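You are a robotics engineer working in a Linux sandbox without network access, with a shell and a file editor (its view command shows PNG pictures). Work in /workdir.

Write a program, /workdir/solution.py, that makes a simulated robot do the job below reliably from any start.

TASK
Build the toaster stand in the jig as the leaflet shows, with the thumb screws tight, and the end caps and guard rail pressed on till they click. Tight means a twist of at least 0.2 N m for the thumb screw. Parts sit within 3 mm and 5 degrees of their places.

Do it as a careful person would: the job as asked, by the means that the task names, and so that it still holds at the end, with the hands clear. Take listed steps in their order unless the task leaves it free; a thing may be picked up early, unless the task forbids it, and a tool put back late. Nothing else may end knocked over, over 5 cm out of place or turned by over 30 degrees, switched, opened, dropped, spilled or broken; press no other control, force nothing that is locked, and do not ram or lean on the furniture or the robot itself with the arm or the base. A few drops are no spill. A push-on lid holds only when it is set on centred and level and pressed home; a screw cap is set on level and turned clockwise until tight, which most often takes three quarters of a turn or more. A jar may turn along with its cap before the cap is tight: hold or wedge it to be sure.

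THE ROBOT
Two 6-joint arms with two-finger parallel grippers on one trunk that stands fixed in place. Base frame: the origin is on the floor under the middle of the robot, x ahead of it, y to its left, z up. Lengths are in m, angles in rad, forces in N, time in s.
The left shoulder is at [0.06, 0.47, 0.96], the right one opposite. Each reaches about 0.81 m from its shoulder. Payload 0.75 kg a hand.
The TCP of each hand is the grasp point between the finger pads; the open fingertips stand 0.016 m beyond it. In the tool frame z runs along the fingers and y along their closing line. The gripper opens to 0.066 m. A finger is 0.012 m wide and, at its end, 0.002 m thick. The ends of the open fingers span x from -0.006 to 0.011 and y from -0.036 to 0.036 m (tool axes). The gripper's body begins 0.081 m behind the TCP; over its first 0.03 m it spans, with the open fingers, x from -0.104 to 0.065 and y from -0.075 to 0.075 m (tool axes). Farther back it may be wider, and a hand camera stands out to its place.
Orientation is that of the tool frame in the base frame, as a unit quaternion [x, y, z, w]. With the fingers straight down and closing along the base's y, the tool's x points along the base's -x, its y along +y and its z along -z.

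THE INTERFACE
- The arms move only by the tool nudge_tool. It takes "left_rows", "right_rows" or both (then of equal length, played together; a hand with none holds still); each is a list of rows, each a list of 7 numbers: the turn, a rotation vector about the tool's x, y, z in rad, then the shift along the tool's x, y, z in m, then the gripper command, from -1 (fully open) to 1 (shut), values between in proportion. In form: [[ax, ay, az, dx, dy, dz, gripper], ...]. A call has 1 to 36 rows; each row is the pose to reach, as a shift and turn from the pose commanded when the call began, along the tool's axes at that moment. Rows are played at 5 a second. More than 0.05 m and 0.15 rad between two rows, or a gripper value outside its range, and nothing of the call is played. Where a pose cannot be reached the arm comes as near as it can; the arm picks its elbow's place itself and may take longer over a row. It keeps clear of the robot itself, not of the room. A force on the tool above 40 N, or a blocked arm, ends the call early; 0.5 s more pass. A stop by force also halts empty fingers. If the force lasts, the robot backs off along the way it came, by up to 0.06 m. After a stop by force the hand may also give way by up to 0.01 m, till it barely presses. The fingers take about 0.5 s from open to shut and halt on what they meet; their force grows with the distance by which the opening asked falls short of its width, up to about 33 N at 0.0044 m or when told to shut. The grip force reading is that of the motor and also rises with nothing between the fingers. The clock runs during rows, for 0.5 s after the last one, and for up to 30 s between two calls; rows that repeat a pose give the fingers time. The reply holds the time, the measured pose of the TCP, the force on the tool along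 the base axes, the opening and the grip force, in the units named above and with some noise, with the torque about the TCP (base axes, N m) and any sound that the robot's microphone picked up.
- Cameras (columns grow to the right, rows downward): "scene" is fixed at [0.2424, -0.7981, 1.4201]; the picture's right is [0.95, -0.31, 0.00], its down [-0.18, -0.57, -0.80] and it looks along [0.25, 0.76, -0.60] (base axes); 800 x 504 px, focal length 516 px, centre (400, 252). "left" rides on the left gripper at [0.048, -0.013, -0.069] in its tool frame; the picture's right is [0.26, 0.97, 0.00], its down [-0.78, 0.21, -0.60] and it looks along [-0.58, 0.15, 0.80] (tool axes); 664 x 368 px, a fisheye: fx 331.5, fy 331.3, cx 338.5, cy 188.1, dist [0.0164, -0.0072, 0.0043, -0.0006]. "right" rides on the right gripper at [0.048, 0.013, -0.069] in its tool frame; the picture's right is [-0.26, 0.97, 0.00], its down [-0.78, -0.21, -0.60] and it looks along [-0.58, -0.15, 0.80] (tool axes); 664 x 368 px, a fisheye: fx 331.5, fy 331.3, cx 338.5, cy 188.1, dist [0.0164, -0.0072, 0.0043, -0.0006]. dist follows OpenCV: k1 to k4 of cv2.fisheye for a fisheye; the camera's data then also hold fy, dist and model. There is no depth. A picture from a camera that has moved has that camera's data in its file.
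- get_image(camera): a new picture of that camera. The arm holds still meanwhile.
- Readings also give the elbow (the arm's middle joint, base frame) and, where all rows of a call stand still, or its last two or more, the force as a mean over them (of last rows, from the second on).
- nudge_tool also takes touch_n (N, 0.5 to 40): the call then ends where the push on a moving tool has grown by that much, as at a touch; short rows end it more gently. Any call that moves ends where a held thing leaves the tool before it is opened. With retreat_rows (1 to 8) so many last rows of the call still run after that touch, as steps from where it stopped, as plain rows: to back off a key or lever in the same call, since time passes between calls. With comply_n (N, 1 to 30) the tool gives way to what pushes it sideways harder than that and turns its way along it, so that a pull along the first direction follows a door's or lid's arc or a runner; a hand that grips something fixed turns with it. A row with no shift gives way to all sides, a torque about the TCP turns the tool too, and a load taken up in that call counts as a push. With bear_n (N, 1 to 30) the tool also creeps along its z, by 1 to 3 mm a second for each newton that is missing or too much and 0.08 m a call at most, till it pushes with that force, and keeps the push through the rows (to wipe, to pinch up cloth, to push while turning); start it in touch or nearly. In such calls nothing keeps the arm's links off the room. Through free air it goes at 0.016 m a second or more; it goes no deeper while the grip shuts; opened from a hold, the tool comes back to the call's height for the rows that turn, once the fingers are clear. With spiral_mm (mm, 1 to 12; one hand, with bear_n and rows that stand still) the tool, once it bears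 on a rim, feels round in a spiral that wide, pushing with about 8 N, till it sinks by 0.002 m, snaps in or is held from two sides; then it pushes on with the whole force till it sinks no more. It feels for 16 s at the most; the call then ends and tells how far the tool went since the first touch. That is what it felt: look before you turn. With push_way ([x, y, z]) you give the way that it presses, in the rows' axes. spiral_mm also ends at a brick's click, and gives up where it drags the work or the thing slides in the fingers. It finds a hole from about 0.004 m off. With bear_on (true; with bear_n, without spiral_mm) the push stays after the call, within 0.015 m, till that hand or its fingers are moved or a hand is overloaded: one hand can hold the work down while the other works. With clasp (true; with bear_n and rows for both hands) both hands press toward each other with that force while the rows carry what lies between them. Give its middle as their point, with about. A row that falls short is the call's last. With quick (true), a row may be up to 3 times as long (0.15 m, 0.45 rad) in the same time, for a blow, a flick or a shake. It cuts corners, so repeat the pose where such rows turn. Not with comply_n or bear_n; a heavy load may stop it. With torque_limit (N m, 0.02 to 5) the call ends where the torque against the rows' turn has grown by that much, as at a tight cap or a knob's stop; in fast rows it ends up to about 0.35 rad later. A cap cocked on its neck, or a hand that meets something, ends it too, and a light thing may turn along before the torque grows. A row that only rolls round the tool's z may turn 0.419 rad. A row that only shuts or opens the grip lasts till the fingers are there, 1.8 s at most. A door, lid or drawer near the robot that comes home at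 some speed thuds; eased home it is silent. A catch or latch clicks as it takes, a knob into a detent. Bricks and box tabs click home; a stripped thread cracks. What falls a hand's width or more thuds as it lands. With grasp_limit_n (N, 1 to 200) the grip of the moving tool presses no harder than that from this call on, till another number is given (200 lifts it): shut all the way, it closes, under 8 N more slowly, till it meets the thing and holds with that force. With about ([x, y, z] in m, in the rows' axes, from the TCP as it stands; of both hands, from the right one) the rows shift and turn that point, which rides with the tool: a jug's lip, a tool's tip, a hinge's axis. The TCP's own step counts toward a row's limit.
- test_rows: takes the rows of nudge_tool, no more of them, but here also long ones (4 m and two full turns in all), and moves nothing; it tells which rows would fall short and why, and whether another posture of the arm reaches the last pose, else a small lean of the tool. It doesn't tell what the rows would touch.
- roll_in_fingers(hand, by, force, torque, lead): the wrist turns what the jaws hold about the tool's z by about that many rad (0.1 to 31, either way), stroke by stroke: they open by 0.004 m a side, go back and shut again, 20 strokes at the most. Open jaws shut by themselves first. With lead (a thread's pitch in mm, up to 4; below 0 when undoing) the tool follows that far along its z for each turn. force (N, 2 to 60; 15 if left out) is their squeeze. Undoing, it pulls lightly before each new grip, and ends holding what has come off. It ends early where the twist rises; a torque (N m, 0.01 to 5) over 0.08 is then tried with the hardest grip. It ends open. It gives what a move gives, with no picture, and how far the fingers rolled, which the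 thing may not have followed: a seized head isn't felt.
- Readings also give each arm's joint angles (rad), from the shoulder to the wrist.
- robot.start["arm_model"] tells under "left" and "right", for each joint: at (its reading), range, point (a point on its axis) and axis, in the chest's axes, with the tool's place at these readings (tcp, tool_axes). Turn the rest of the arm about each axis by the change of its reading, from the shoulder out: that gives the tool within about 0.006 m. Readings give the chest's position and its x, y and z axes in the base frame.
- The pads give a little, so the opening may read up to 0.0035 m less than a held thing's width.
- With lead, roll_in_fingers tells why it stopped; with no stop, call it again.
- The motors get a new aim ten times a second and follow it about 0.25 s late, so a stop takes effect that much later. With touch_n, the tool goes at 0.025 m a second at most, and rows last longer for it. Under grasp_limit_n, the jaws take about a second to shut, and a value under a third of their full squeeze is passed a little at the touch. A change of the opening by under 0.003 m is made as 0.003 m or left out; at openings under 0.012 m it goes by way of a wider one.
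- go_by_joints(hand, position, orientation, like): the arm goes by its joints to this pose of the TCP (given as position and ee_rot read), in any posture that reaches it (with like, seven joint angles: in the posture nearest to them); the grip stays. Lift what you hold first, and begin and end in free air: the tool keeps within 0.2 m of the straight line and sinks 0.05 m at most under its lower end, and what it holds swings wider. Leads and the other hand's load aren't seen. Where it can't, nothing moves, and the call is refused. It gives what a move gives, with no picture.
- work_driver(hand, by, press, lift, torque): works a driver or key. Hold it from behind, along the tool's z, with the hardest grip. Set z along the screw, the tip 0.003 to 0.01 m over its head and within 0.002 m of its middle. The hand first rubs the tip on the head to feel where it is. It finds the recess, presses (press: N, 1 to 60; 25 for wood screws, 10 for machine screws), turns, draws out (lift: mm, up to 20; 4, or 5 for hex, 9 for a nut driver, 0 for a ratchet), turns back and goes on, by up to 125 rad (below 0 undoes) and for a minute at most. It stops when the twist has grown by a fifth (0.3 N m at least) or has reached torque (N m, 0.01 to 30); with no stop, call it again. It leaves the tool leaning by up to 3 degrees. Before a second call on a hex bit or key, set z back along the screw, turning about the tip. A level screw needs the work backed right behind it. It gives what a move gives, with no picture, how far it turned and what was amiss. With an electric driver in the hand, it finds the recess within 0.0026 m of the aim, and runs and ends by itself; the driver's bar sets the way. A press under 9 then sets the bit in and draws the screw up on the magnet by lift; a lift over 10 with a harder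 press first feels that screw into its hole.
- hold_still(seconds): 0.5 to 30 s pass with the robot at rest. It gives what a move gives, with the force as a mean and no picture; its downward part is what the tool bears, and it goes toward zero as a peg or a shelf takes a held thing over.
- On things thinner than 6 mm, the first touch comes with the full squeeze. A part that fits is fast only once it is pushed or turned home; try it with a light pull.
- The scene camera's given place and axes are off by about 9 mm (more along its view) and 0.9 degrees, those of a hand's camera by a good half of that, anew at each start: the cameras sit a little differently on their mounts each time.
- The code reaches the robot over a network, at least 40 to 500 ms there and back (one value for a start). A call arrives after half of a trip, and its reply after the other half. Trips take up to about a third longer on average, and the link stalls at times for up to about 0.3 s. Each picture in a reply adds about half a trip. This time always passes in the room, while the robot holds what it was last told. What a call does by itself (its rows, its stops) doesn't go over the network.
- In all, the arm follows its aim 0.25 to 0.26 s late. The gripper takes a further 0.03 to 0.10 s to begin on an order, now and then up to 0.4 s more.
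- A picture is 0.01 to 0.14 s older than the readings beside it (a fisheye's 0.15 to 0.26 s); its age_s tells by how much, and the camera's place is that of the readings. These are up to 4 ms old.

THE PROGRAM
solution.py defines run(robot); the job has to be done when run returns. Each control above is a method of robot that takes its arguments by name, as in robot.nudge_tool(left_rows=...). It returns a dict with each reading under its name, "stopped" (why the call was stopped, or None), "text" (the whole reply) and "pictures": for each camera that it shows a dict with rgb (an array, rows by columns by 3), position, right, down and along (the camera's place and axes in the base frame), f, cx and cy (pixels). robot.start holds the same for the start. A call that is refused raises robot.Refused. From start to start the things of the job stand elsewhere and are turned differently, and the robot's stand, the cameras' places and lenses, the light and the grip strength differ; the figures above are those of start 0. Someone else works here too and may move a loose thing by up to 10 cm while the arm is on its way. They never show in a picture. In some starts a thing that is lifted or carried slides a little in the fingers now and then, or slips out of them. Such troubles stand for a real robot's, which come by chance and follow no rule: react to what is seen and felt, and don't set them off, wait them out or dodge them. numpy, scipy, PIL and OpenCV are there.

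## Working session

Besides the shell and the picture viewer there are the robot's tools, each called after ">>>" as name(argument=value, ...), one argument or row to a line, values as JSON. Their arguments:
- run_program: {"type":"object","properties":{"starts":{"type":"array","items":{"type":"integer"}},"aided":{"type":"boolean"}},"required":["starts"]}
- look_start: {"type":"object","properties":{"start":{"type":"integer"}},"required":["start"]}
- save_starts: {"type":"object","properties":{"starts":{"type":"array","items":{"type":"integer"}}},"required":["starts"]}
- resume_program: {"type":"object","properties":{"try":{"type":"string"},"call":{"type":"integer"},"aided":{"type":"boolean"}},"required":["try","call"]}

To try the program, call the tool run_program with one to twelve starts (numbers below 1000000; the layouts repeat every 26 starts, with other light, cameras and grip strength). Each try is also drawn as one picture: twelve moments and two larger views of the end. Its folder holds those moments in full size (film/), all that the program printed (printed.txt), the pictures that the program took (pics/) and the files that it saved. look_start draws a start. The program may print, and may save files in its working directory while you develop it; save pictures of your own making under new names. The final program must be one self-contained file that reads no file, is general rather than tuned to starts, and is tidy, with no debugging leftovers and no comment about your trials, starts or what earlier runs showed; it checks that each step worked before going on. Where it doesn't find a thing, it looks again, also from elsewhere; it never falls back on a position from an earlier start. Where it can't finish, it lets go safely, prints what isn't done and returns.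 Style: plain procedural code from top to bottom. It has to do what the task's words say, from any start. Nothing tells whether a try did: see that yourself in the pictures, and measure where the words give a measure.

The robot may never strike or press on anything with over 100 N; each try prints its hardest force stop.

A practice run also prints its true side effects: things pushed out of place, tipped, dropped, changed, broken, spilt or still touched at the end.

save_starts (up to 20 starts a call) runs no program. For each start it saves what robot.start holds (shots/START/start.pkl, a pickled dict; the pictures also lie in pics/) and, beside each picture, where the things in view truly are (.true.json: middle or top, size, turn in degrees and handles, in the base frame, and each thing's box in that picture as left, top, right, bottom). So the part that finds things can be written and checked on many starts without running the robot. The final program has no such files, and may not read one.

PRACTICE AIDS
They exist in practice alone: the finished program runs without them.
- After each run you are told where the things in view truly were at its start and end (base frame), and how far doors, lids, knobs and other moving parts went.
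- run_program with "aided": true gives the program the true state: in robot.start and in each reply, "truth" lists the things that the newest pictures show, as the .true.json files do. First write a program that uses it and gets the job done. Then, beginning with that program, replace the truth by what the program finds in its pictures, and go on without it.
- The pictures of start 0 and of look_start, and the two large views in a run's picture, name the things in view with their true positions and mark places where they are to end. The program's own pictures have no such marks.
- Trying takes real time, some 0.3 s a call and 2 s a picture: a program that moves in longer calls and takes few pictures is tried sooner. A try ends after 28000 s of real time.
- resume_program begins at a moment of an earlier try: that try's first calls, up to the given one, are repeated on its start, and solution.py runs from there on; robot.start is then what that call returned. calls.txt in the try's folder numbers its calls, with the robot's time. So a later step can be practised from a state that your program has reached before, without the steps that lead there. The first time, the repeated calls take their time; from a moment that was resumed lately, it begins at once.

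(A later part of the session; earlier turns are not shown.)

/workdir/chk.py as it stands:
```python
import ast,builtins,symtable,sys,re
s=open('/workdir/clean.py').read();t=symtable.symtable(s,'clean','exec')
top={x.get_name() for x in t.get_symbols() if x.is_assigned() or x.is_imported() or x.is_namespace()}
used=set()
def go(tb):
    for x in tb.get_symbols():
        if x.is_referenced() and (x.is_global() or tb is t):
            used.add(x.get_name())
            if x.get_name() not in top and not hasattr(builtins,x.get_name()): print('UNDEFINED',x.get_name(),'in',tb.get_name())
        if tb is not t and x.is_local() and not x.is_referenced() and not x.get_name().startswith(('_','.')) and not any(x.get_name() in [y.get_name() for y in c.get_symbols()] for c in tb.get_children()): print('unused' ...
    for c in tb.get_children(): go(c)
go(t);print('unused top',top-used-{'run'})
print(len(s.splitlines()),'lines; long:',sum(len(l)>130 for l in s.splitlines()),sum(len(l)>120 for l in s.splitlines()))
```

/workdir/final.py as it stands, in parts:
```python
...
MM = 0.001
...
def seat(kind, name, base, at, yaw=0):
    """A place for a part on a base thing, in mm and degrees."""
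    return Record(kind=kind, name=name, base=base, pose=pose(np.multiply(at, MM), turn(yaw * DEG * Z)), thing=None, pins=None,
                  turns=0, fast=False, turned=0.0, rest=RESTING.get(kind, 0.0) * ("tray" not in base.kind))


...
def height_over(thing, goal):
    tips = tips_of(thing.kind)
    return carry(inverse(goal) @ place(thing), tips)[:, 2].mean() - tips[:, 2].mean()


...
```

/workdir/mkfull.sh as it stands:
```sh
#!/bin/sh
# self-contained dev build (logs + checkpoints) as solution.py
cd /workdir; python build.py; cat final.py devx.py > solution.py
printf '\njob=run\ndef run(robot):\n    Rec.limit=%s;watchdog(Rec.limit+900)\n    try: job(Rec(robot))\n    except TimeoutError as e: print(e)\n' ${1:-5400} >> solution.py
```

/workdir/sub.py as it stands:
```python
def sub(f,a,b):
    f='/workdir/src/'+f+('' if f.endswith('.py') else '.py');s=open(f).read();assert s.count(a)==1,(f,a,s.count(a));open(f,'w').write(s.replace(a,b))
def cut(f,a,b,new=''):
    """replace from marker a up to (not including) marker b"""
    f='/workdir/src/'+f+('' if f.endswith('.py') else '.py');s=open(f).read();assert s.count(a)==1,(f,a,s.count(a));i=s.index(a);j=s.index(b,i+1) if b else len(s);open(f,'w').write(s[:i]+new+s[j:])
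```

```bash
cd /workdir && sed -n 1,330p src/l_hands.py
```

```text
# ---------------------------------------------------------------- keeping track

PADS = np.array([0.003, 0, 0.008])
JIG_LIFT, JIG_PULL = 18, 23


def landmarks():
    return [thing for thing in world.things if thing.kind not in SMALL and not in_hand(thing)]


def look_at(camera, *things, but=None):
    """Take a picture and fit the large things and these to it; gives the view."""
    return look(camera, [*(other for other in landmarks() if not any(other is thing for thing in (*things, but))), *things])


def watch(arm, thing, points, before, close=False, lowest=10 * DEG):
    """A picture of some points of a thing from a new side, in a list that is empty if the hand finds no way to one."""
    near, far = (0.1, 0.22) if close or thing.kind in SMALL else (0.2, 0.38)
    eyes = [view.pose[:3, 3] for view in before]
    if arm.held or not (go_to_see(arm, points, near, far, eyes, lowest) or go_to_see(arm, points, far, 2 * far, eyes, lowest)):
        return []
    return [look_at(arm.name, but=thing)]


def take_views(thing, views):
    for view in views:
        measure_things(view, [thing])
        trace("view", view.camera, view.fits[thing.name], snap(view))  #D
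    take_reading(world.reading)


def doubt_between(thing, other, points):
    """How unsure the places of some of a thing's points are, sideways, as seen from another body."""
    T, rates = place(thing), rates_between(thing, other)
    sideways = [(step_at(T[:3, 3], point) @ rates)[3:5] for point in carry(T, points)]
    return max(np.sqrt(np.linalg.eigvalsh(J @ world.spread @ J.T)[-1]) for J in sideways)


def unsettle_stand():
    for thing in landmarks():
        if thing.done or thing.kind == "jig":
            unsettle(thing, 0.1, 0.4)


def slip_of(thing, turn_deg, shift_mm):
    """The spread of a held thing that may have turned about the closing line and slid between the pads."""
    tool = place(thing.parent)
    M = step_at(carry(tool, PADS), place(thing)[:3, 3]) @ both(tool[:3, :3])
    pried = 2.5 if thing.kind in ("shelf", "rail") else 1
    return M @ size_of(turn_deg * np.array([0.4 * pried, 1, 0.4]), shift_mm * np.array([1, 0.3, 1])) @ M.T


def swings_in_hand(arm, attempt):
    """Poses into which the held thing may have swung about the closing line; more of them with each attempt."""
    swings = (0, 20, -20, 45, -45, 75, -75) if arm.held.kind in SMALL else (0, 10, -10, 22, -22, 34, -34, 46, -46, 60, -60)
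    return [turned(place(arm.held), swing * DEG * arm.pose[:3, 1], carry(arm.pose, PADS)) for swing in swings[:3 + 4 * attempt]]


def best_fit(thing, views, starts, spread):
    return max((fit_near(thing, views, start, spread) for start in starts), key=lambda each: each.merit)


def see_snapped(arm):
    """A brace held by its edges has snapped flat between the pads; its holes show which way it has rolled."""
    thing, views = arm.held, [look_at(arm.name)]
    T, pads = place(thing), carry(arm.pose, PADS)
    for end in carry(T, tips_of("brace")):
        views += watch(other_arm(arm), thing, end + np.outer((0, 0.015), Z), views, close=True)
    flat = turned(T, np.arctan2(T[:3, 2] @ arm.pose[:3, 1], T[:3, 1] @ arm.pose[:3, 1]) * T[:3, 0])
    starts = [turned(flat, swing * DEG * arm.pose[:3, 1], pads) for swing in (0, 8, -8, 18, -18)]
    flat = best_fit(thing, views, starts, slip_of(thing, 6, 4)).pose
    options = [flat, turned(flat, np.pi / 2 * flat[:3, 0])]
    holes = [np.array([lay_on([view], BRACE_HOLES, T, size_of(0.1, 0.7), thing_hulls(thing))[2:] for view in views]) for T in options]
    trace("holes", holes[0].ravel(), holes[1].ravel())  #D
    thing.pose = inverse(arm.pose) @ options[int(np.argmax([(seen[:, 0] - 0.45) @ seen[:, 1] for seen in holes]))]
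    arm.width, thing.lodged = 15 * MM, False
    loosen(thing, slip_of(thing, 1.5, 1.5))
    take_views(thing, views)
    raise Trouble("it has snapped round in the fingers")


def see_mouth(cap, views):
    """A cap looks much alike from both ends; turn it over if pictures that face an end show its mouth at the other one."""
    signs = np.zeros(2)
    for view in views:
        refresh(view)
        for k, T in enumerate((place(cap), variants("cap", place(cap))[-1])):
            if unit(T[:3, 3] - view.pose[:3, 3]) @ T[:3, 2] > 0.35:
                fit, count = lay_on([view], CAP_MOUTH, T, size_of(0.5, 0.35), thing_hulls(cap))[2:]
                signs[k] += (fit - 0.58) * count * (count >= 20)
    take_reading(world.reading)
    trace("mouth", signs)  #D
    if signs[1] > signs[0] + 3:
        cap.pose = turned(cap.pose, np.pi * cap.pose[:3, 0], middle_of(cap.form, cap.pose))
        loosen(cap, slack_of(cap, place(cap), 1.5))
        take_views(cap, views)


def see_held(arm, views=None):
    """Find how the held thing sits in the fingers; if it seems to have shifted, the other hand looks too."""
    if arm.held.kind == "brace" and arm.width > 0.02 and arm.opening < 0.0155:
        see_snapped(arm)
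    thing, views = arm.held, views or [look_at(arm.name)]
    slack = 2.5 if thing.kind in SMALL else 1.5
    for attempt in range(4):
        best = near = fit_near(thing, views, place(thing), slip_of(thing, slack, 1.5))
        if near.fit < 0.72 and near.count >= 12:
            far = best_fit(thing, views, swings_in_hand(arm, attempt), slip_of(thing, 4 * slack, 4))
            best = far if far.fit > near.fit + 0.1 and far.merit > near.merit else near
            trace("held far", far.fit, far.count, step_between(place(thing), far.pose) * np.repeat([1 / DEG, 1 / MM], 3))  #D
        trace("held", near.fit, near.count, in_hand_text(arm))  #D
        if near.fit > 0.58 or near.count < 12 if best is near else best.fit > np.clip(near.fit + 0.2, 0.5, 0.62) and len(views) > 1:
            if best is not near:
                thing.pose = inverse(arm.pose) @ best.pose
            loosen(thing, slip_of(thing, slack, 1.5))
            take_views(thing, views)
            if thing.kind == "cap":
                see_mouth(thing, views)
            return
        for view in views[-1:]: snap(view)  #D
        if attempt < 3:
            views = views + watch(other_arm(arm), thing, carry(arm.pose, PADS), views)
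    if thing.kind in SMALL:
        set_aside(arm)
    raise Trouble("it has shifted in the fingers")


def see_rail(arm, views):
    """Find the held rail in the other hand's pictures; it rolls about its wire, which its own hand cannot see."""
    rail, T, pads = arm.held, place(arm.held), carry(arm.pose, PADS)
    roll = step_at(pads, T[:3, 3]) @ np.append(3 * DEG * T[:3, 0], (0, 0, 0))
    spread, best = slip_of(rail, 2, 1.5) + np.outer(roll, roll) + size_of(0.5, (1.5, 1.5, 3)), Record(pose=T, fit=0)
    for width in (1, 1, 2, 4) if views else ():
        starts = [turned(T, swing * arm.pose[:3, 1], pads) for swing in RANDOM.normal(0, 4 * width * DEG, 25)]
        starts = [turned(start, RANDOM.normal(0, 8 * width * DEG) * start[:3, 0], pads) for start in starts]
        best = best_fit(rail, views, [best_fit(rail, views, starts + [best.pose] * 4, spread).pose] * 8, 0.3 * spread)
        trace("rail", best.fit, best.count, step_between(T, best.pose) * np.repeat([1 / DEG, 1 / MM], 3))  #D
        if best.fit > 0.82:
            break
    if best.fit < 0.64:
        raise Trouble("it has shifted in the fingers")
    rail.pose = inverse(arm.pose) @ turned(T, step_between(T, best.pose)[:3], pads)
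    loosen(rail, slack_of(rail, best.pose, 2))
    learn(rates_between(rail, mounted("shelf")[0]), step_between(place(rail), best.pose), slack_of(rail, best.pose, 0.2))


# ---------------------------------------------------------------- taking and leaving

def go_to(arm, T):
    """Travel to a pose; if the other arm is in the way, it makes room."""
    q, other = readings_for(arm, T), other_arm(arm)
    if leeway(q) < -0.08:
        raise Trouble("it is out of reach")
    if not other.held and gap_between(arm, q) < FAR:
        park(other)
    wide = ((0.036, 800), (0.029, 2000)) if load_of(arm) > HEAVY else ()
    if not travel(arm, q, (*wide, (0.025, 400), (0.019, 1200), (0.013, 1200))):
        if not other.held:
            park(other)
        if not travel(arm, q, ((0.013, 1200), (0.008, 2400))):
            raise Trouble("there is no way there")


def approach(arm, target, back, tolerance):
    """Bring the pads to a pose, or to some way before it, along the fingers."""
    return bring(arm, backed(target, back), [PADS], target[:3, 2], tolerance, 3)


def close_on(thing, grip):
    """Go for a thing and shut the fingers on it."""
    arm, opening = grip.arm, grip.width + 2 * grip.margin
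    arm.grip = grip_for(opening)
    go_to(arm, backed(place(thing) @ grip.tool, BACK_OFF))
    if in_hand(thing):
        loosen(thing, slip_of(thing, 1.5, 1.5))
    else:
        unsettle(thing, 1.5 if thing.kind in SMALL else 0.4, 1.5)
    for back, tolerance in ((0.02, 1.5 * MM), (0, 1.2 * MM)):
        view = look_at(arm.name, thing)
        trace("before", thing.name, view.fits[thing.name], snap(view))  #D
        if belies(view, thing):
            trouble = "it is not where it was"
            break
        if not approach(arm, place(thing) @ grip.tool, back, tolerance):
            trouble = "the fingers have met something"
            break
    else:
        set_grip(arm, 1.0)
        arm.width, arm.grip_cost, trouble = grip.width, grip.cost, "the fingers have missed it"
        trace("shut", arm.opening / MM, "of", grip.width / MM)  #D
        if max(grip.width - 4.5 * MM, 0.3 * grip.width) < arm.opening < grip.width + 1.6 * MM:
            return
        set_grip(arm, grip_for(max(opening, arm.opening + 0.006)))
    glide(arm, backed(place(thing) @ grip.tool, BACK_OFF))
    if not in_hand(thing) and thing.kind != "jig":
        forget(thing)
    raise Trouble(trouble)


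def note_held(arm, thing, grip):
    """The fingers have drawn the thing between them."""
    attach(thing, arm)
    arm.held, arm.borne, wanted = thing, 1.0, inverse(grip.tool)
    loosen(thing, slip_of(thing, 1.5, 1))
    step = step_at(thing.pose[:3, 3], PADS) @ step_between(thing.pose, wanted)
    rates = np.zeros((3, len(world.spread)))
    rates[:, thing.slot] = step_at(thing.pose[:3, 3], PADS)[[0, 2, 4]]
    world.spread[thing.slot, thing.slot] += np.diag([step[0], 0, step[2], 0, step[4], 0]) ** 2
    learn(rates, step[[0, 2, 4]], np.diag([1.5 * DEG, 1.5 * DEG, 0.5 * MM]) ** 2)
    thing.G0 = (arm, thing.pose.copy())  #D


def let_go(arm, opening, parent=None, spread=None):
    """Open the fingers, wider where there is room, and back off along them."""
    thing, way = arm.held, np.array([backed(arm.pose, share * BACK_OFF) for share in (0, 0.5, 1)])
    if room_gap(hand_at(arm, way, np.full(3, opening + 0.02)), obstacles([thing])).min() > 8 * MM:
        opening += 0.02
    if thing:
        attach(thing, parent)
        loosen(thing, size_of(1.5, 1.5) if spread is None else spread, middle_of(thing.form, place(thing)))
    arm.held = None
    set_grip(arm, grip_for(opening))
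    glide(arm, backed(arm.pose, BACK_OFF))


def wiggle(arm, start, target, radius, twist=0.0):
    """Go from one pose to another in a widening and narrowing spiral."""
    step, shares = step_between(start, target), np.linspace(0, 1, 24)
    sizes, angles = np.sin((0.25 + 0.75 * shares) * np.pi), 23 * shares * np.pi / 4
    poses = [moved(start, share * step + size * np.array([0, 0, twist * np.sin(0.6 * a), radius * np.cos(a), radius * np.sin(a), 0]))
             for share, size, a in zip(shares, sizes, angles)]
    follow(arm, readings_for(arm, poses), free=False)


def way_out(thing):
    """The first shift that lifts a thing most freely from among the others."""
    arm, placed = in_hand(thing), obstacles([thing])
    ways = [Z, unit(0.1 * Z - arm.pose[:3, 2])] + [unit((np.cos(a), np.sin(a), rise)) for rise in (2, 0.8) for a in np.arange(8) * np.pi / 4]
    balls = np.vstack([placed_balls(place(thing), thing.form.balls), placed_balls(arm.pose, hand_balls(arm, arm.opening))])
    before = room_gap(balls[:, None], placed)
    steps = np.linspace(0.15, 1, 7) * PICK_LIFTS[thing.kind]
    rubbing = [np.maximum(np.minimum(before, 2 * MM) - room_gap((balls + np.append(way, 0) * steps[:, None, None])[:, :, None], placed),
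                          0).max(1).sum() + 0.01 * (1 - way[2]) for way in ways]
    return ways[int(np.argmin(rubbing))] * PICK_LIFTS[thing.kind]


def comes_along(arm, tray, height):
    """Whether a tray has risen with the part that is being drawn out of it."""
    unsettle(tray, 0.4, 1.5)
    views, T = [look_at(arm.name)], place(tray)
    M = step_at(middle_of(arm.held.form, place(arm.held)), T[:3, 3])
    lying = fit_near(tray, views, T, slack_of(tray, T, 1))
    risen = lying if lying.fit > 0.72 else fit_near(tray, views, raised(T, 0.8 * height), M @ size_of(250 * height, 300 * height) @ M.T)
    trace("tray", lying.fit, lying.count, risen.fit, snap(views[0]))  #D
    return risen.fit > max(lying.fit + 0.1, 0.6)


def draw_out(arm, bearer):
    """Lift the held part out of its hole; if it binds there, set it back and shake it loose."""
    thing, start, tray = arm.held, arm.pose, bearer if "tray" in bearer.kind else None
    for radius in np.array([2.5 * (thing.kind == "rail" or not tray), 2.5, 3.5, 4.5]) * MM:
        last = start
        for height in (0.011, 0.024):
            if radius:
                wiggle(arm, last, raised(start, height), radius, 1.5 * DEG)
            else:
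                glide(arm, raised(start, height), speed=0.2)
            last = raised(start, height)
            if tray and comes_along(arm, tray, height):
                break
        else:
            return glide(arm, raised(start, PICK_LIFTS[thing.kind]), speed=0.25)
        glide(arm, start, speed=0.15, free=False)
    let_go(arm, arm.width + 2 * MARGINS[-1], tray)
    raise Trouble("it sticks in its tray")


def draw_forth(shelf, grip):
    """Draw the shelf along its tray to where the fingers can come straight down on its pocket."""
    arm, tray = grip.arm, shelf.parent
    close_on(shelf, grip)
    start = shelf.home = place(shelf)
    note_held(arm, shelf, grip)
    arm.borne, hold = 0.4, inverse(shelf.pose)
    glide(arm, raised(start, 0.004) @ hold, raised(drawn_forth(start), 0.004) @ hold, speed=0.15, free=False)
    arm.borne = 0.0
    glide(arm, drawn_forth(start) @ hold, speed=0.15, free=False)
    let_go(arm, grip.width + 2 * grip.margin)
    set_place(shelf, drawn_forth(start), size_of((0.2, 0.2, 3), (4, 4, 0.4)))
    if tray:
        unsettle(tray, 0.5, 2)
    if not shows(look_at(arm.name), shelf):
        forget(shelf)
        raise Trouble("it has not come along")


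def rake(thing, plan):
    """Press the tips of the shut fingers lightly on a thing and drag it along."""
    arm, shift = plan.first.arm, plan.to.pose[:3, 3] - place(thing)[:3, 3]
    arm.grip, thing.raked = 1.0, thing.raked + 1
    go_to(arm, backed(place(thing) @ plan.first.tool, BACK_OFF))
    unsettle(thing, 1.5, 1.5)
    if not belies(look_at(arm.name, thing), thing):
        T = place(thing) @ plan.first.tool
        approach(arm, raised(T, 0.003), 0, 1.5 * MM)
        glide(arm, raised(T, -0.004), shifted(raised(T, -0.004), shift), shifted(raised(T, 0.004), shift), speed=0.15, free=False)
        glide(arm, backed(arm.pose, BACK_OFF))
        set_place(thing, shifted(place(thing), shift), size_of((1, 1, 10), (4, 4, 0.5)), thing.parent)
    arm.grip = -1.0
    forget(thing)


def drag_jig(arm, socket, target, way):
    """Draw the held jig along a way till a socket is abreast of a place, in short steps and watching it.

    The hand bears as much of the jig's weight as it can without lifting it or being stopped by force.
    """
    jig, pull, lift, stops, stalls = things_of("jig")[0], np.zeros(3), 0.0, 0, 0
    hold = inverse(jig.pose) @ arm.pose
    for _ in range(40):
        rest, before = (target - carry(jig.pose, socket)) @ way, arm.pose[:3, 3]
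        trace("slide", (target - carry(jig.pose, socket)) / MM, pull, lift, yaw_of(jig.pose) / DEG, np.array(world.reading[arm.name + "_force"]), (arm.pose - jig.pose @ hold)[2, 3] / MM)  #D
        if abs(rest) < 3 * MM or arm.opening < 0.02 or stops > 1 or stalls > 2:
            break
        step = np.clip(rest, -0.007, 0.007) * way
        aim = aims_for(arm, readings_for(arm, [shifted(jig.pose @ hold, step)]))[0]
        aim += give_under(arm, pull + lift * Z, carry(arm.pose, PADS))
        reply = play(arm, np.linspace(arm.aim, aim, 5)[[1, 2, 3, 4, 4]], free=False)
```

```bash
cd /workdir && sed -n 330,620p src/l_hands.py
```

```text
        reply = play(arm, np.linspace(arm.aim, aim, 5)[[1, 2, 3, 4, 4]], free=False)
        went, rise = (arm.pose[:3, 3] - before) * (1, 1, 0), (arm.pose - jig.pose @ hold)[2, 3]
        pull, jig.pose = pull + 450 * (step - went), shifted(jig.pose, went)
        stops, stalls = stops + bool(reply["stopped"]), (stalls + 1) * (norm(pull) > JIG_PULL and norm(went) < 0.7 * MM)
        pull *= min(1, JIG_PULL / max(norm(pull), 1))
        felt = np.array(reply[arm.name + "_force"])
        spare = -8 if reply["stopped"] else 4 if felt[2] > 0 else 0.4 * (31 - norm(felt))
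        lift = np.clip(lift + min(4, spare, (2 * MM - rise) / MM), 0, JIG_LIFT)
        for thing in landmarks():
            if thing.parent is None:
                unsettle(thing, 0.3 + 120 * norm(went), 1 + 400 * norm(went))
        unsettle_stand()
        for camera in ("scene", arm.name):
            look_at(camera)
    glide(arm, jig.pose @ hold, free=False)


def slide_jig(arm, shift):
    """Slide the jig by the front socket on this arm's side; sideways and ahead in turn, which takes less force."""
    jig, socket = things_of("jig")[0], np.array([-POST_X, -arm.sign * FRAME_Y, 30]) * MM
    if arm.held or other_arm(arm).held:
        raise Trouble("the hands are not free to slide it")
    for world.boldness in range(3):
        if plan := drawing_plan(jig, [jig.pose], grips_of("jig").tools[:, 1, 3] * socket[1] > 0):
            break
    else:
        raise Trouble("its socket is out of reach")
    arm, target = plan.first.arm, carry(jig.pose, socket) + shift
    close_on(jig, plan.first)
    for way in (Y, X):
        drag_jig(arm, socket, target, way)
    let_go(arm, plan.first.width + 2 * plan.first.margin)
    unsettle(jig, 0.3, 1)
    look_at(arm.name)


def tip_up(arm):
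    """Raise the shelf by its pocket till it all but hangs from the fingers, then lift it."""
    tools = tipping(place(arm.held)) @ inverse(arm.held.pose)
    arm.borne = 0.5
    follow(arm, paced(arm, [arm.q, *readings_for(arm, raised(tools[1:-1], -MM))], 0.4), free=False)
    arm.borne = 1.0
    glide(arm, tools[-1], speed=0.25)


def pick_up(thing, grip):
    arm, bearer = grip.arm, thing.parent
    close_on(thing, grip)
    thing.home, loose = place(thing), lies_loose(thing)
    note_held(arm, thing, grip)
    if thing.kind == "shelf":
        tip_up(arm)
    elif loose:
        glide(arm, shifted(arm.pose, way_out(thing)), speed=0.25)
    elif bearer and (thing.lodged or thing.kind in ("rail", "screw", "hook")):
        draw_out(arm, bearer)
    else:
        glide(arm, raised(arm.pose, PICK_LIFTS[thing.kind]), speed=0.25)
    trace("lifted", arm.opening / MM)  #D
    for other in world.things:
        if not other.done and other is not thing and norm(middle_of(other.form, place(other)) - thing.home[:3, 3]) < 0.2:
            unsettle(other, 0.3, 1.2 if other is bearer else 0.5)
    see_held(arm)


def carry_to(arm, T):
    go_to(arm, T @ inverse(arm.held.pose))


def pass_over(thing, plan):
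    """Pass a thing from one hand to the other in the air."""
    giver, taker = plan.first.arm, plan.last.arm
    carry_to(giver, plan.to.pose)
    views = [look_at(giver.name)]
    if thing.kind == "shelf":
        views += watch(taker, thing, carry(place(thing), [plan.last.tool[:3, 3], thing.form.centre]), [])
    see_held(giver, views)
    grip = Record(**{**vars(plan.last), "margin": MARGINS[thing.kind in SMALL]})
    close_on(thing, grip)
    giver.held = None
    set_grip(giver, grip_for(giver.width + 2 * grip.margin))
    note_held(taker, thing, grip)
    glide(giver, backed(giver.pose, BACK_OFF))
    park(giver)
    see_held(taker)


def put_down(arm, T, margin):
    """Leave the held thing at rest in a pose."""
    thing = arm.held
    carry_to(arm, raised(T, 0.03))
    see_held(arm)
    bring(arm, raised(T, 0.008) @ inverse(thing.pose), thing.pose[None, :3, 3], -Z, 2 * MM, 2)
    glide(arm, raised(T, -0.001) @ inverse(thing.pose), free=False)
    let_go(arm, arm.width + 2 * margin, spread=size_of(6, 3))
    thing.lodged, thing.moves = False, thing.moves + 1
    view = look_at(arm.name, thing)
    trace("put down", view.fits[thing.name], snap(view))  #D
    if not shows(view, thing):
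        forget(thing)
        raise Trouble("it has rolled away")
    note_bearers()


def hand_back(arm):
    """Pass a large thing to the other hand; that takes the shelf by a pocket."""
    grips = grips_with_own(arm)
    start, end = costs_in_place(arm, grips, np.arange(len(grips.costs)) == 0), costs_in_place(other_arm(arm), grips, grips.widths < 16 * MM)
    plan = cheapest(hand_over_plan(arm.held, grips, arm, start, end) for _ in range(3))
    if not plan:
        raise Trouble("the other hand cannot take it")
    trace("PLAN back", plan_text(arm.held, plan))  #D
    pass_over(arm.held, plan)


def set_aside(arm):
    """Be rid of the held thing: a small one is let go just over a free floor, another goes back the way it came."""
    thing, spots = arm.held, np.array(floor_spots())
    beyond = leeway(readings_for(arm, thing.home @ inverse(thing.pose))) < 0
    if arm.width > 16 * MM if thing.kind == "shelf" else beyond and thing.kind not in SMALL:
        return hand_back(arm)
    if thing.kind in SMALL and len(spots):
        turns = Rotation.random(2500, rng=RANDOM).as_matrix()
        poses, above, beside = laid_at(thing, spots[RANDOM.integers(len(spots), size=len(turns))], turns)
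        costs = 60 * (turns @ thing.form.centre)[:, 2] - 60 * (turns @ thing.form.corners.T)[:, 2].min(1)
        costs += 6 * ramp(above, 0.012, 0.004) + 9 * (beside < MM)
        tools = raised(poses, 0.002) @ inverse(thing.pose)
        for _ in range(8):
            tight = room_gap(hand_at(arm, tools, np.full(len(tools), arm.opening + 0.016)), obstacles([thing])) < 2.5 * MM
            tools[tight, 2, 3] += 0.002
            costs += 0.6 * tight
        costs += 9 * tight + reach_cost(arm, 0, tools, raised(tools, 0.03), backed(tools, BACK_OFF))
        go_to(arm, raised(tools[costs.argmin()], 0.03))
        glide(arm, tools[costs.argmin()], speed=0.2, free=False)
    else:
        way = tipping(thing.home)[::-1] if thing.kind == "shelf" else [raised(thing.home, PICK_LIFTS[thing.kind]), thing.home]
        carry_to(arm, way[0])
        glide(arm, *(T @ inverse(thing.pose) for T in way[1:]), speed=0.2, free=False)
    let_go(arm, arm.opening + 0.016)
    forget(thing)


# ---------------------------------------------------------------- fitting a part into its seat

def gauge(arm, seat):
    """Look, also with the other hand, until it is sure enough how the held part stands to its seat."""
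    thing, other, tips = arm.held, other_arm(arm), tips_of(seat.kind)
    points = np.vstack([carry(place(thing), tips), carry(raised(goal_of(seat), DEPTHS[thing.kind]), tips)])
    views = [look_at(arm.name)]
    views += watch(other, thing, points, views)
    if seat.kind == "rail" or seat.kind == "brace" and arm.width > 0.02:
        for end in ends_of(seat.kind, raised(goal_of(seat), DEPTHS[seat.kind])) * 2:
            views += watch(other, thing, end, views, close=True)
    if seat.kind == "rail":
        return see_rail(arm, views[1:])
    see_held(arm, views)
    for _ in range(2):
        trace("doubt", doubt_between(thing, seat.base, tips) / MM)  #D
        if doubt_between(thing, seat.base, tips) > (0.8 if thing.kind in SMALL else 0.6) * MM:
            more = watch(other, thing, points, views)
            take_views(thing, more)
            views += more


def height_over(thing, goal):
    tips = tips_of(thing.kind)
    return carry(inverse(goal) @ place(thing), tips)[:, 2].mean() - tips[:, 2].mean()


def sink(arm, seat, turns):
    """Lower the held part into its seat; False if it stays on top."""
    thing, depth, opening = arm.held, DEPTHS[seat.kind], arm.opening
    goal = goal_of(seat, turns)
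    tips = carry(thing.pose, tips_of(thing.kind))

    def tool_at(height):
        return raised(goal, height) @ inverse(thing.pose)

    bring(arm, tool_at(depth + 0.004), tips, -Z, 0.9 * MM, 5)
    height, lowest = depth + 0.004, seat.rest - 3 * MM
    while height > lowest:
        lower = max(height - (0.01 if height > depth else 0.008), lowest)
        if not glide(arm, tool_at(lower), start=tool_at(height), speed=0.15, free=False):
            return False
        height = lower
        trace("sink", height / MM, "is", height_over(thing, goal) / MM, off_target(arm, tool_at(height), tips, -Z)[0] / MM, arm.opening / MM)  #D
        for radius in (2.5 * MM, 4.5 * MM, None):
            if arm.opening < opening - 3.5 * MM:
                return False
            if height_over(thing, goal) < max(height, seat.rest) + 3.5 * MM:
                break
            if radius is None:
                return False
            wiggle(arm, tool_at(height), tool_at(height), radius, 0.3 * radius / max(np.ptp(tips, axis=0).max() / 2, 0.02))
            trace("wiggled", height_over(thing, goal) / MM)  #D
        if thing.kind == "shelf" and height > 0.012 and off_target(arm, tool_at(height), tips, -Z)[0] > 1.8 * MM:
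            bring(arm, tool_at(height), tips, -Z, 1.5 * MM, 2)
    return True


def misfit(seat, T):
    """How far a part at this pose is from its seat, where 1 is the most that may be."""
    steps = np.array([step_between(goal_of(seat, k), T) for k in range(TURNS.get(seat.kind, 1))])
    if not seat.fast:
        steps[:, 5] -= np.clip(steps[:, 5], 0, seat.rest)
    if seat.kind == "screw":
        steps[:, 2] = 0
    leaning = np.linalg.norm(steps[:, :3], axis=1) / ((12 if seat.kind in SMALL else 4.5) * DEG)
    return np.maximum(leaning, np.linalg.norm(steps[:, 3:], axis=1) / (2.8 * MM)).min()


def whereabouts(thing, seat, turns, views):
    """Where the pictures show a part: in its seat, unless another pose fits them clearly better."""
    goal, depth = raised(goal_of(seat, turns), seat.rest * (not seat.fast)), DEPTHS[seat.kind]
    best = fit_near(thing, views, goal, slack_of(thing, goal, 0.8))
    best.astray = False
    if best.fit < 0.88:
        starts = [place(thing), raised(goal, depth / 3), raised(goal, 0.8 * depth)]
        if seat.kind == "rail":
            for side, tip in itertools.product(SIDES, carry(goal, tips_of("rail"))):
                starts += [turned(goal, side * 3 * DEG * Z, tip), turned(goal, side * 10 * DEG * goal[:3, 0], tip + 0.061 * Z)]
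        stray = best_fit(thing, views, starts, slack_of(thing, goal, 4))
        stray.astray = misfit(seat, stray.pose) > 1
        trace("where", best.fit, best.count, "stray", stray.fit, stray.count, step_between(goal, stray.pose) * np.repeat([1 / DEG, 1 / MM], 3))  #D
        if stray.fit > max(best.fit + 0.06, 0.6) and stray.merit > best.merit:
            best = stray
    best.seated = best.fit > 0.58 and not best.astray
    return best


def has_gone_astray(arm, seat, turns):
    """Whether the held part is seen beside its seat; the other hand looks at a brace's far end and at both of the rail's."""
    thing, views = arm.held, [look_at(name) for name in HANDS if name != arm.name or seat.kind != "rail"]
    ends = sorted(ends_of(seat.kind, goal_of(seat)), key=lambda end: -norm(end[0] - arm.pose[:3, 3]))
    for end in ends[:{"brace": 1, "rail": 2}.get(seat.kind, 0)]:
        views += watch(other_arm(arm), thing, end, [], close=True)
        snap(views[-1])  #D
    found = whereabouts(thing, seat, turns, views)
    return found.astray or found.fit < 0.5 and found.count > 100


def lift_off(arm, seat, turns):
    """Raise the held part till it is clear of its seat."""
    glide(arm, raised(arm.pose, DEPTHS[seat.kind] + 0.012 - height_over(arm.held, goal_of(seat, turns))), free=False)


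def set_in(arm, seat, turns):
    """Bring the held part over its seat and lower it in."""
    thing, clicks, planned = arm.held, world.clicks, arm.held.pose
    carry_to(arm, raised(goal_of(seat, turns), hover_of(seat.kind)))
    mark_point("hover")  #D
    for _ in range(3):
        gauge(arm, seat)
        if norm(step_between(planned, thing.pose)[:3]) > (15 if thing.kind in SMALL else 8) * DEG:
            raise Trouble("it has turned in the fingers")
        sunk = sink(arm, seat, turns)
        unsettle_stand()
        if world.clicks > clicks or sunk and not has_gone_astray(arm, seat, turns):
            return
        lift_off(arm, seat, turns)
        if thing.kind == "cap":
            see_mouth(thing, watch(other_arm(arm), thing, carry(place(thing), 0.02 * Z), [], lowest=35 * DEG))
    raise Trouble("it does not go in")


def seen_in(arm, thing, seat, turns):
    """Look whether a part that has been let go is in its seat, and from other sides if that is in doubt.

    A hook's head looks much alike from all sides, so its wire has to be seen as well.
    """
    hook, views = seat.kind == "hook", [look_at(name, but=thing) for name in HANDS]
    points = carry(goal_of(seat), HOOK_POINTS if hook else np.vstack([tips_of(seat.kind), thing.form.centre]))
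    if hook:
        views = watch(arm, thing, points, views) or views
    for watcher in (arm, other_arm(arm), None):
        found = whereabouts(thing, seat, turns, views)
        if found.seated and found.fit > 0.74 * hook or not watcher:
            break
        views += watch(watcher, thing, points, views)
    trace("seen", seat.name, found.fit, found.count, found.seated)  #D
    if found.fit > 0.58 + 0.06 * hook:
        set_place(thing, found.pose, slack_of(thing, found.pose, 1), seat.base)
        take_views(thing, views)
        return found.seated
    for view in views: snap(view)  #D
    forget(thing)
    return False
```

```bash
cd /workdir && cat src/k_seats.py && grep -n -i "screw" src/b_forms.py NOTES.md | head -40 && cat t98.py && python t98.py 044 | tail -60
```

```text
# ---------------------------------------------------------------- where the parts belong

# For each kind: how deep it sinks from first touch to its seat, and the points of it that have to find their holes.
DEPTHS = {"frame": 0.036, "brace": 0.018, "shelf": 0.035, "screw": 0.012, "cap": 0.01, "rail": 0.014, "hook": 0.0165}
TIPS = {"frame": [(x * POST_X, 0, 0) for x in SIDES], "brace": [(x * 120, 0, -7.5) for x in SIDES],
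        "shelf": [(0, y * FRAME_Y, 0) for y in SIDES], "screw": [(0, 0, -12)], "cap": oblong(0, 0, 8, 8, 0),
        "rail": [(x * BUSH_Y, 0, 0) for x in SIDES], "hook": oblong(0, 0, 2.7, 5.1, -16.5)}
HOOK_POINTS = np.array([(-14, 0, 7), (-13, 0, -12), (-21, 0, -42), (-31, 0, -25)]) * MM
RESTING = {"screw": 0.006, "cap": 0.001, "rail": 0.001}
TURNS = {"brace": 2, "rail": 2, "cap": 4, "screw": 24}


def hover_of(kind):
    """How high over its seat a part is first brought; the shelf's far side may droop."""
    return DEPTHS[kind] + (0.04 if kind == "shelf" else 0.012)


def tips_of(kind):
    return np.multiply(TIPS[kind], MM)


def ends_of(kind, T):
    """For each tip of a long part at a pose, some points from there upward."""
    return [tip + np.outer((0.003, 0.015, 0.03), Z) for tip in carry(T, tips_of(kind))]


def seat(kind, name, base, at, yaw=0):
    """A place for a part on a base thing, in mm and degrees."""
    return Record(kind=kind, name=name, base=base, pose=pose(np.multiply(at, MM), turn(yaw * DEG * Z)), thing=None, pins=None,
                  turns=0, fast=False, turned=0.0, rest=RESTING.get(kind, 0.0) * ("tray" not in base.kind))


def mounted(kind):
    return [each.thing for each in world.seats if each.kind == kind and each.thing]


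def seats_for(kind):
    """The places of one step of the leaflet, the farthest from the robot first."""
    jig, names = things_of("jig")[0], {-1: "right", 1: "left"}
    if kind == "frame":
        return [seat(kind, f"{names[y]} side frame", jig, (0, y * FRAME_Y, 12), 90 + 90 * y) for y in (1, -1)]
    frames = sorted(mounted("frame"), key=lambda frame: place(frame)[1, 3])
    if kind == "brace":
        seats = [seat(kind, f"{name} cross brace", jig, (x, 0, 68.5), 90) for name, x in zip(("back", "middle", "front"), BRACE_X)]
        for each, x in zip(seats, BRACE_X):
            each.pins = [(frames[0], (x, 20, 56.5)), (frames[1], (-x, 20, 56.5))]
        return seats
    if kind == "shelf":
        seats = [seat(kind, "shelf", jig, (0, 0, 182))]
        seats[0].pins = [(frame, (0, 0, 170)) for frame in frames]
        return seats
    corners = [(x, y, f"{row} {names[y]}") for x, row in ((1, "back"), (-1, "front")) for y in SIDES]
    if kind == "cap":
        return [seat(kind, name + " end cap", frames[y > 0], (-y * x * POST_X, 0, 195)) for x, y, name in corners]
    shelf = mounted("shelf")[0]
    if kind == "screw":
        return [seat(kind, name + " thumb screw", shelf, (x * SCREW_X, y * FRAME_Y, 4)) for x, y, name in corners]
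    if kind == "rail":
        return [seat(kind, "guard rail", shelf, (BUSH_X, 0, 4), 90)]
    return [seat(kind, f"hook {k + 3}", shelf, (POCKET_X, k * POCKET_PITCH, 18)) for k in range(-2, 3)]


def goal_of(seat, turns=0):
    """The pose of a part in its seat; a part that spans the frames goes by where their pins truly are."""
    T = place(seat.base) @ seat.pose
    if seat.pins:
        a, b = (carry(place(frame), np.multiply(point, MM)) for frame, point in seat.pins)
        T = turned(pose((a + b) / 2, T[:3, :3]), np.cross(place(seat.base)[:3, 1], unit(b - a)))
    return T @ pose(R=turn(2 * np.pi * turns / TURNS.get(seat.kind, 1) * Z))


def ways_into(seats, cost=0.0):
    return [Record(pose=goal_of(seat, turns), seat=seat, turns=turns, cost=cost)
            for seat in seats for turns in range(TURNS.get(seat.kind, 1))]


def lodgings_for(thing, seats):
    """Other free places in which a part can be left standing, to be taken anew."""
    kind = thing.kind
    if thing.lodged or kind not in ("brace", *SMALL):
        return []
    places = [each for each in world.seats if each.kind == kind and not any(each is wanted for wanted in seats)]
    if kind in ("screw", "hook"):
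        places += [seat(kind, "place in the tray", tray, at) for tray in things_of("small tray") for at in TRAY_PLACES[kind][2]]
    others = [(other.form, place(other)) for other in world.things if other.kind in (kind, *SMALL) and other is not thing]
    return ways_into([each for each in places if gaps_to(placed_balls(goal_of(each), thing.form.balls), others).min() > 5 * MM], 0.5)


def plan_for(thing, seats, shunned=()):
    if thing.kind == "screw" and not in_hand(thing):
        thing.pose = thing.pose @ pose(R=turn(np.arctan2(-place(thing)[2, 0], place(thing)[2, 1]) * Z))
    goals = ways_into(seats) or stations_for(thing)
    plan = goals and plan_move(thing, goals, lodgings_for(thing, seats), shunned)
    if not plan and thing.kind == "shelf" and world.boldness > 1 and not in_hand(thing):
        return drawing_plan(thing, [place(thing), drawn_forth(place(thing))])
    return plan
src/b_forms.py:7:SMALL = ("cap", "screw", "hook")
src/b_forms.py:11:SCREW_X = 45
src/b_forms.py:37:    return pieces + [mark(circle((x * SCREW_X, 0, 170), 3.3)) for x in SIDES]
src/b_forms.py:51:        pieces += [mark(circle((x * SCREW_X, side * FRAME_Y, 4), 3.8 if x else 4.4)) for x in (-1, 0, 1)]
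src/b_forms.py:58:def screw_pieces():
src/b_forms.py:122:    "screw": shape(screw_pieces(), 0.8),
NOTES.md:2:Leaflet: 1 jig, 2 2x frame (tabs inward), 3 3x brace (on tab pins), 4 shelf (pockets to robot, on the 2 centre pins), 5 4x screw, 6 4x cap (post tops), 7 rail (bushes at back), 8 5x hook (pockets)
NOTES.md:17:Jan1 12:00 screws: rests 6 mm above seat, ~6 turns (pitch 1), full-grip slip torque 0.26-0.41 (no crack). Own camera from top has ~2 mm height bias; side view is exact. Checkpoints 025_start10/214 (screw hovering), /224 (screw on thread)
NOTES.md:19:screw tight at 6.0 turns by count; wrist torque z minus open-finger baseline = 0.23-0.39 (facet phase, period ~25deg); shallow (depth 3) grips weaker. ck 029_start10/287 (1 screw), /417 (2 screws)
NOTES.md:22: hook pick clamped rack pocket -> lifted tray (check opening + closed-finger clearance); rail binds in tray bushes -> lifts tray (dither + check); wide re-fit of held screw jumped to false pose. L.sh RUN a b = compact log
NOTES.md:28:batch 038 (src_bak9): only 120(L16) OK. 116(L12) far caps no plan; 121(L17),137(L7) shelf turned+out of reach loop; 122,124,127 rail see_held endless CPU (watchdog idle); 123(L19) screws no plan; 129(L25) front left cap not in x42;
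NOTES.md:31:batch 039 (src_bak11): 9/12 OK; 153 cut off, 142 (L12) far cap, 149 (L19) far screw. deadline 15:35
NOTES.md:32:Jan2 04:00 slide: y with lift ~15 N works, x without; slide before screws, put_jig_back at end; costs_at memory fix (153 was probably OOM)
import re,os,sys
rows=[]
for run in sorted(os.listdir('runs')):
    if run[:3] not in sys.argv[1:]: continue
    L=open(f'runs/{run}/log.txt').read().split('\n');plan=None
    for l in L:
        w=l.split()
        if len(w)<3: continue
        if w[2]=='PLAN': plan=l if 'screw' in w[3:4] and 'direct' in l else None;sk=[];held=None
        elif plan and w[2]=='sink': sk.append((w[3],w[5],w[6]))
        elif plan and w[2]=='held' and w[3]!='far': held=l
        elif plan and w[2]=='seen':
            rows.append((w[-1],run[2:3]+run[9:],w[0],re.search(r'-> (\w t\d+ az-?\d+)',plan).group(1),' '.join(w[3:5]),sk[-2:]));plan=None
print(len(rows))
for r in sorted(rows,key=lambda r:(r[0],-float(r[5][-1][1])))[:45]: print(*r)
import numpy as np
print(np.percentile([float(r[5][-1][1]) for r in rows if r[0]=='True'],[0,10,25,50,75,90,100]))
52
False 4159 459 r t53 az62 back left [('6.00', '8.20', '0.72'), ('3.00', '7.83', '1.32')]
False 4178 567 r t51 az43 back left [('6.00', '7.61', '0.20'), ('3.00', '7.65', '0.90')]
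False 4165 544 l t49 az-77 back left [('6.00', '8.54', '0.09'), ('3.00', '7.40', '0.50')]
False 4172 716 r t29 az78 front right [('6.00', '9.32', '1.62'), ('3.00', '6.07', '1.79')]
True 4157 706 l t31 az-76 front left [('6.00', '8.23', '2.17'), ('3.00', '8.14', '2.38')]
True 4168 822 r t54 az53 back left [('6.00', '8.34', '0.32'), ('3.00', '8.09', '0.65')]
True 4169 462 l t51 az-60 back left [('6.00', '7.90', '1.45'), ('3.00', '8.05', '2.32')]
True 4175 1041 l t60 az-65 front left [('6.00', '8.05', '0.43'), ('3.00', '8.03', '1.00')]
True 4167 717 l t30 az-76 front left [('6.00', '9.00', '1.04'), ('3.00', '7.36', '1.33')]
True 4162 347 r t25 az61 back right [('6.00', '7.47', '0.25'), ('3.00', '7.06', '1.04')]
True 4169 377 r t52 az75 back right [('6.00', '7.97', '0.56'), ('3.00', '6.96', '1.44')]
True 4160 644 l t60 az-64 back left [('6.00', '11.1', '2.25'), ('3.00', '6.65', '1.51')]
True 4168 735 r t31 az53 back right [('6.00', '6.80', '0.65'), ('3.00', '6.64', '0.64')]
True 4160 963 l t39 az-79 front left [('6.00', '6.81', '0.82'), ('3.00', '6.62', '0.58')]
True 4162 454 r t55 az59 back left [('6.00', '8.36', '0.67'), ('3.00', '6.24', '0.42')]
True 4175 940 r t30 az89 front right [('6.00', '12.3', '2.36'), ('3.00', '6.23', '3.10')]
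True 4161 392 r t53 az74 back right [('6.00', '12.0', '1.73'), ('3.00', '6.21', '2.47')]
True 4165 443 r t40 az73 back right [('6.00', '6.36', '0.94'), ('3.00', '6.18', '2.90')]
True 4169 694 l t51 az-90 front left [('6.00', '10.9', '0.37'), ('3.00', '6.06', '0.36')]
True 4157 474 l t55 az-75 back left [('6.00', '10.6', '1.01'), ('3.00', '6.04', '0.89')]
True 4161 702 l t30 az-75 front left [('6.00', '5.96', '0.65'), ('3.00', '6.02', '0.70')]
True 4159 367 r t32 az63 back right [('6.00', '7.05', '0.07'), ('3.00', '6.00', '0.18')]
True 4175 676 r t30 az69 back right [('6.00', '7.04', '0.89'), ('3.00', '5.94', '0.88')]
True 4161 480 l t38 az-59 back left [('6.00', '6.94', '1.10'), ('3.00', '5.91', '0.98')]
True 4178 1056 r t59 az88 front right [('6.00', '5.80', '1.30'), ('3.00', '5.82', '1.46')]
True 4178 470 r t32 az74 back right [('6.00', '11.4', '2.39'), ('3.00', '5.77', '0.09')]
True 4178 1450 l t60 az-77 front left [('6.00', '8.17', '0.45'), ('3.00', '5.77', '1.04')]
True 4168 1080 r t66 az-7 front left [('6.00', '7.80', '0.60'), ('3.00', '5.69', '0.15')]
True 4165 847 l t28 az-74 front left [('6.00', '7.01', '1.38'), ('3.00', '5.62', '1.42')]
True 4178 605 l t59 az-47 back left [('6.00', '5.45', '1.62'), ('3.00', '5.61', '2.20')]
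True 4159 903 r t31 az78 front left [('6.00', '5.51', '0.96'), ('3.00', '5.59', '1.16')]
True 4175 774 r t53 az40 back left [('6.00', '5.97', '1.90'), ('3.00', '5.51', '3.04')]
True 4172 545 r t51 az46 back left [('6.00', '6.77', '0.99'), ('3.00', '5.49', '1.23')]
True 4160 764 r t60 az84 front right [('6.00', '5.48', '0.17'), ('3.00', '5.43', '0.51')]
True 4165 725 r t7 az85 front right [('6.00', '6.80', '0.41'), ('3.00', '5.42', '1.16')]
True 4160 531 r t44 az70 back right [('6.00', '7.79', '1.00'), ('3.00', '5.35', '0.76')]
True 4162 737 l t49 az-76 front left [('6.00', '6.81', '0.08'), ('3.00', '5.31', '1.01')]
True 4161 575 r t38 az90 front right [('6.00', '5.34', '1.32'), ('3.00', '5.26', '1.72')]
True 4172 866 r t30 az61 front left [('6.00', '5.26', '1.38'), ('3.00', '5.26', '1.67')]
True 4159 498 r t53 az18 back left [('6.00', '7.28', '1.06'), ('3.00', '5.12', '1.35')]
True 4167 388 r t39 az75 back right [('6.00', '5.23', '0.56'), ('3.00', '5.11', '1.32')]
True 4162 625 r t2 az-99 front right [('6.00', '7.45', '0.77'), ('3.00', '5.04', '1.08')]
True 4167 474 l t52 az-75 back left [('6.00', '8.41', '0.64'), ('3.00', '4.99', '0.16')]
True 4169 576 r t72 az89 front right [('6.00', '7.81', '0.58'), ('3.00', '4.83', '1.49')]
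True 4157 568 r t58 az91 front right [('6.00', '6.74', '0.54'), ('3.00', '4.78', '1.49')]
[3.91   4.579  5.1175 5.655  6.215  7.15   8.14  ]
```

```bash
cd /workdir && cat > t99.py <<'EOF'
import re,os,sys
for run in sorted(os.listdir('runs')):
    if run[:3] not in sys.argv[1:]: continue
    L=open(f'runs/{run}/log.txt').read().split('\n');plan=None
    for l in L:
        w=l.split()
        if len(w)<3: continue
        if w[2]=='PLAN': plan=l if 'screw' in w[3:4] and 'direct' in l else None;sk=[]
        elif plan and w[2]=='sink': sk.append(w[3]+'>'+w[5])
        elif plan and w[2]=='wiggled': sk.append('W'+w[3])
        elif plan and w[2]=='seen':
            if any(s[0]=='W' for s in sk): print(run[2:3]+run[9:],w[-1],' '.join(sk[2:]))
            plan=None
EOF
python t99.py 034 035 038 039 044 | cut -c1-200
```

```text
8114 False W10.6 6.00>9.40 3.00>9.39
8114 True W6.20 3.00>3.72
8116 True 3.00>8.69
8120 False W9.29 3.00>9.23
8122 True 3.00>5.63
8124 True 3.00>4.75
8124 True 3.00>5.94
9142 True 3.00>6.02
9147 True 3.00>7.66
9149 True 3.00>6.67
9150 True 3.00>5.28
9155 True 3.00>6.48
9163 True 3.00>4.97
9163 True 3.00>4.27
4157 True 3.00>4.52
4157 True 3.00>6.04
4160 True 3.00>6.65
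4161 True 3.00>6.21
4165 True 3.00>4.53
4169 True 3.00>6.06
4175 True W6.30 3.00>6.23
4178 True 3.00>5.77
```

```bash
cd /workdir && cat > /tmp/e.py <<'EOF'
exec(open('sub.py').read())
sub('l_hands','''        for radius in (2.5 * MM, 4.5 * MM, None):
            if arm.opening < opening - 3.5 * MM:
                return False
            if height_over(thing, goal) < max(height, seat.rest) + 3.5 * MM:
''','''        on_thread = thing.kind == "screw" and seat.rest and height == lowest
        for radius, slack in ((2.5 * MM, 0.6 * MM), (4.5 * MM, 1.6 * MM), (None, 3 * MM)):
            if arm.opening < opening - 3.5 * MM:
                return False
            if height_over(thing, goal) < max(height, seat.rest) + (slack if on_thread else 3.5 * MM):
''')
EOF
python /tmp/e.py && ./mkfull.sh 6000 && python chk.py | grep -v '^unused '; du -sh runs
```

```text
3547 lines; long: 31 106
15G	runs
```

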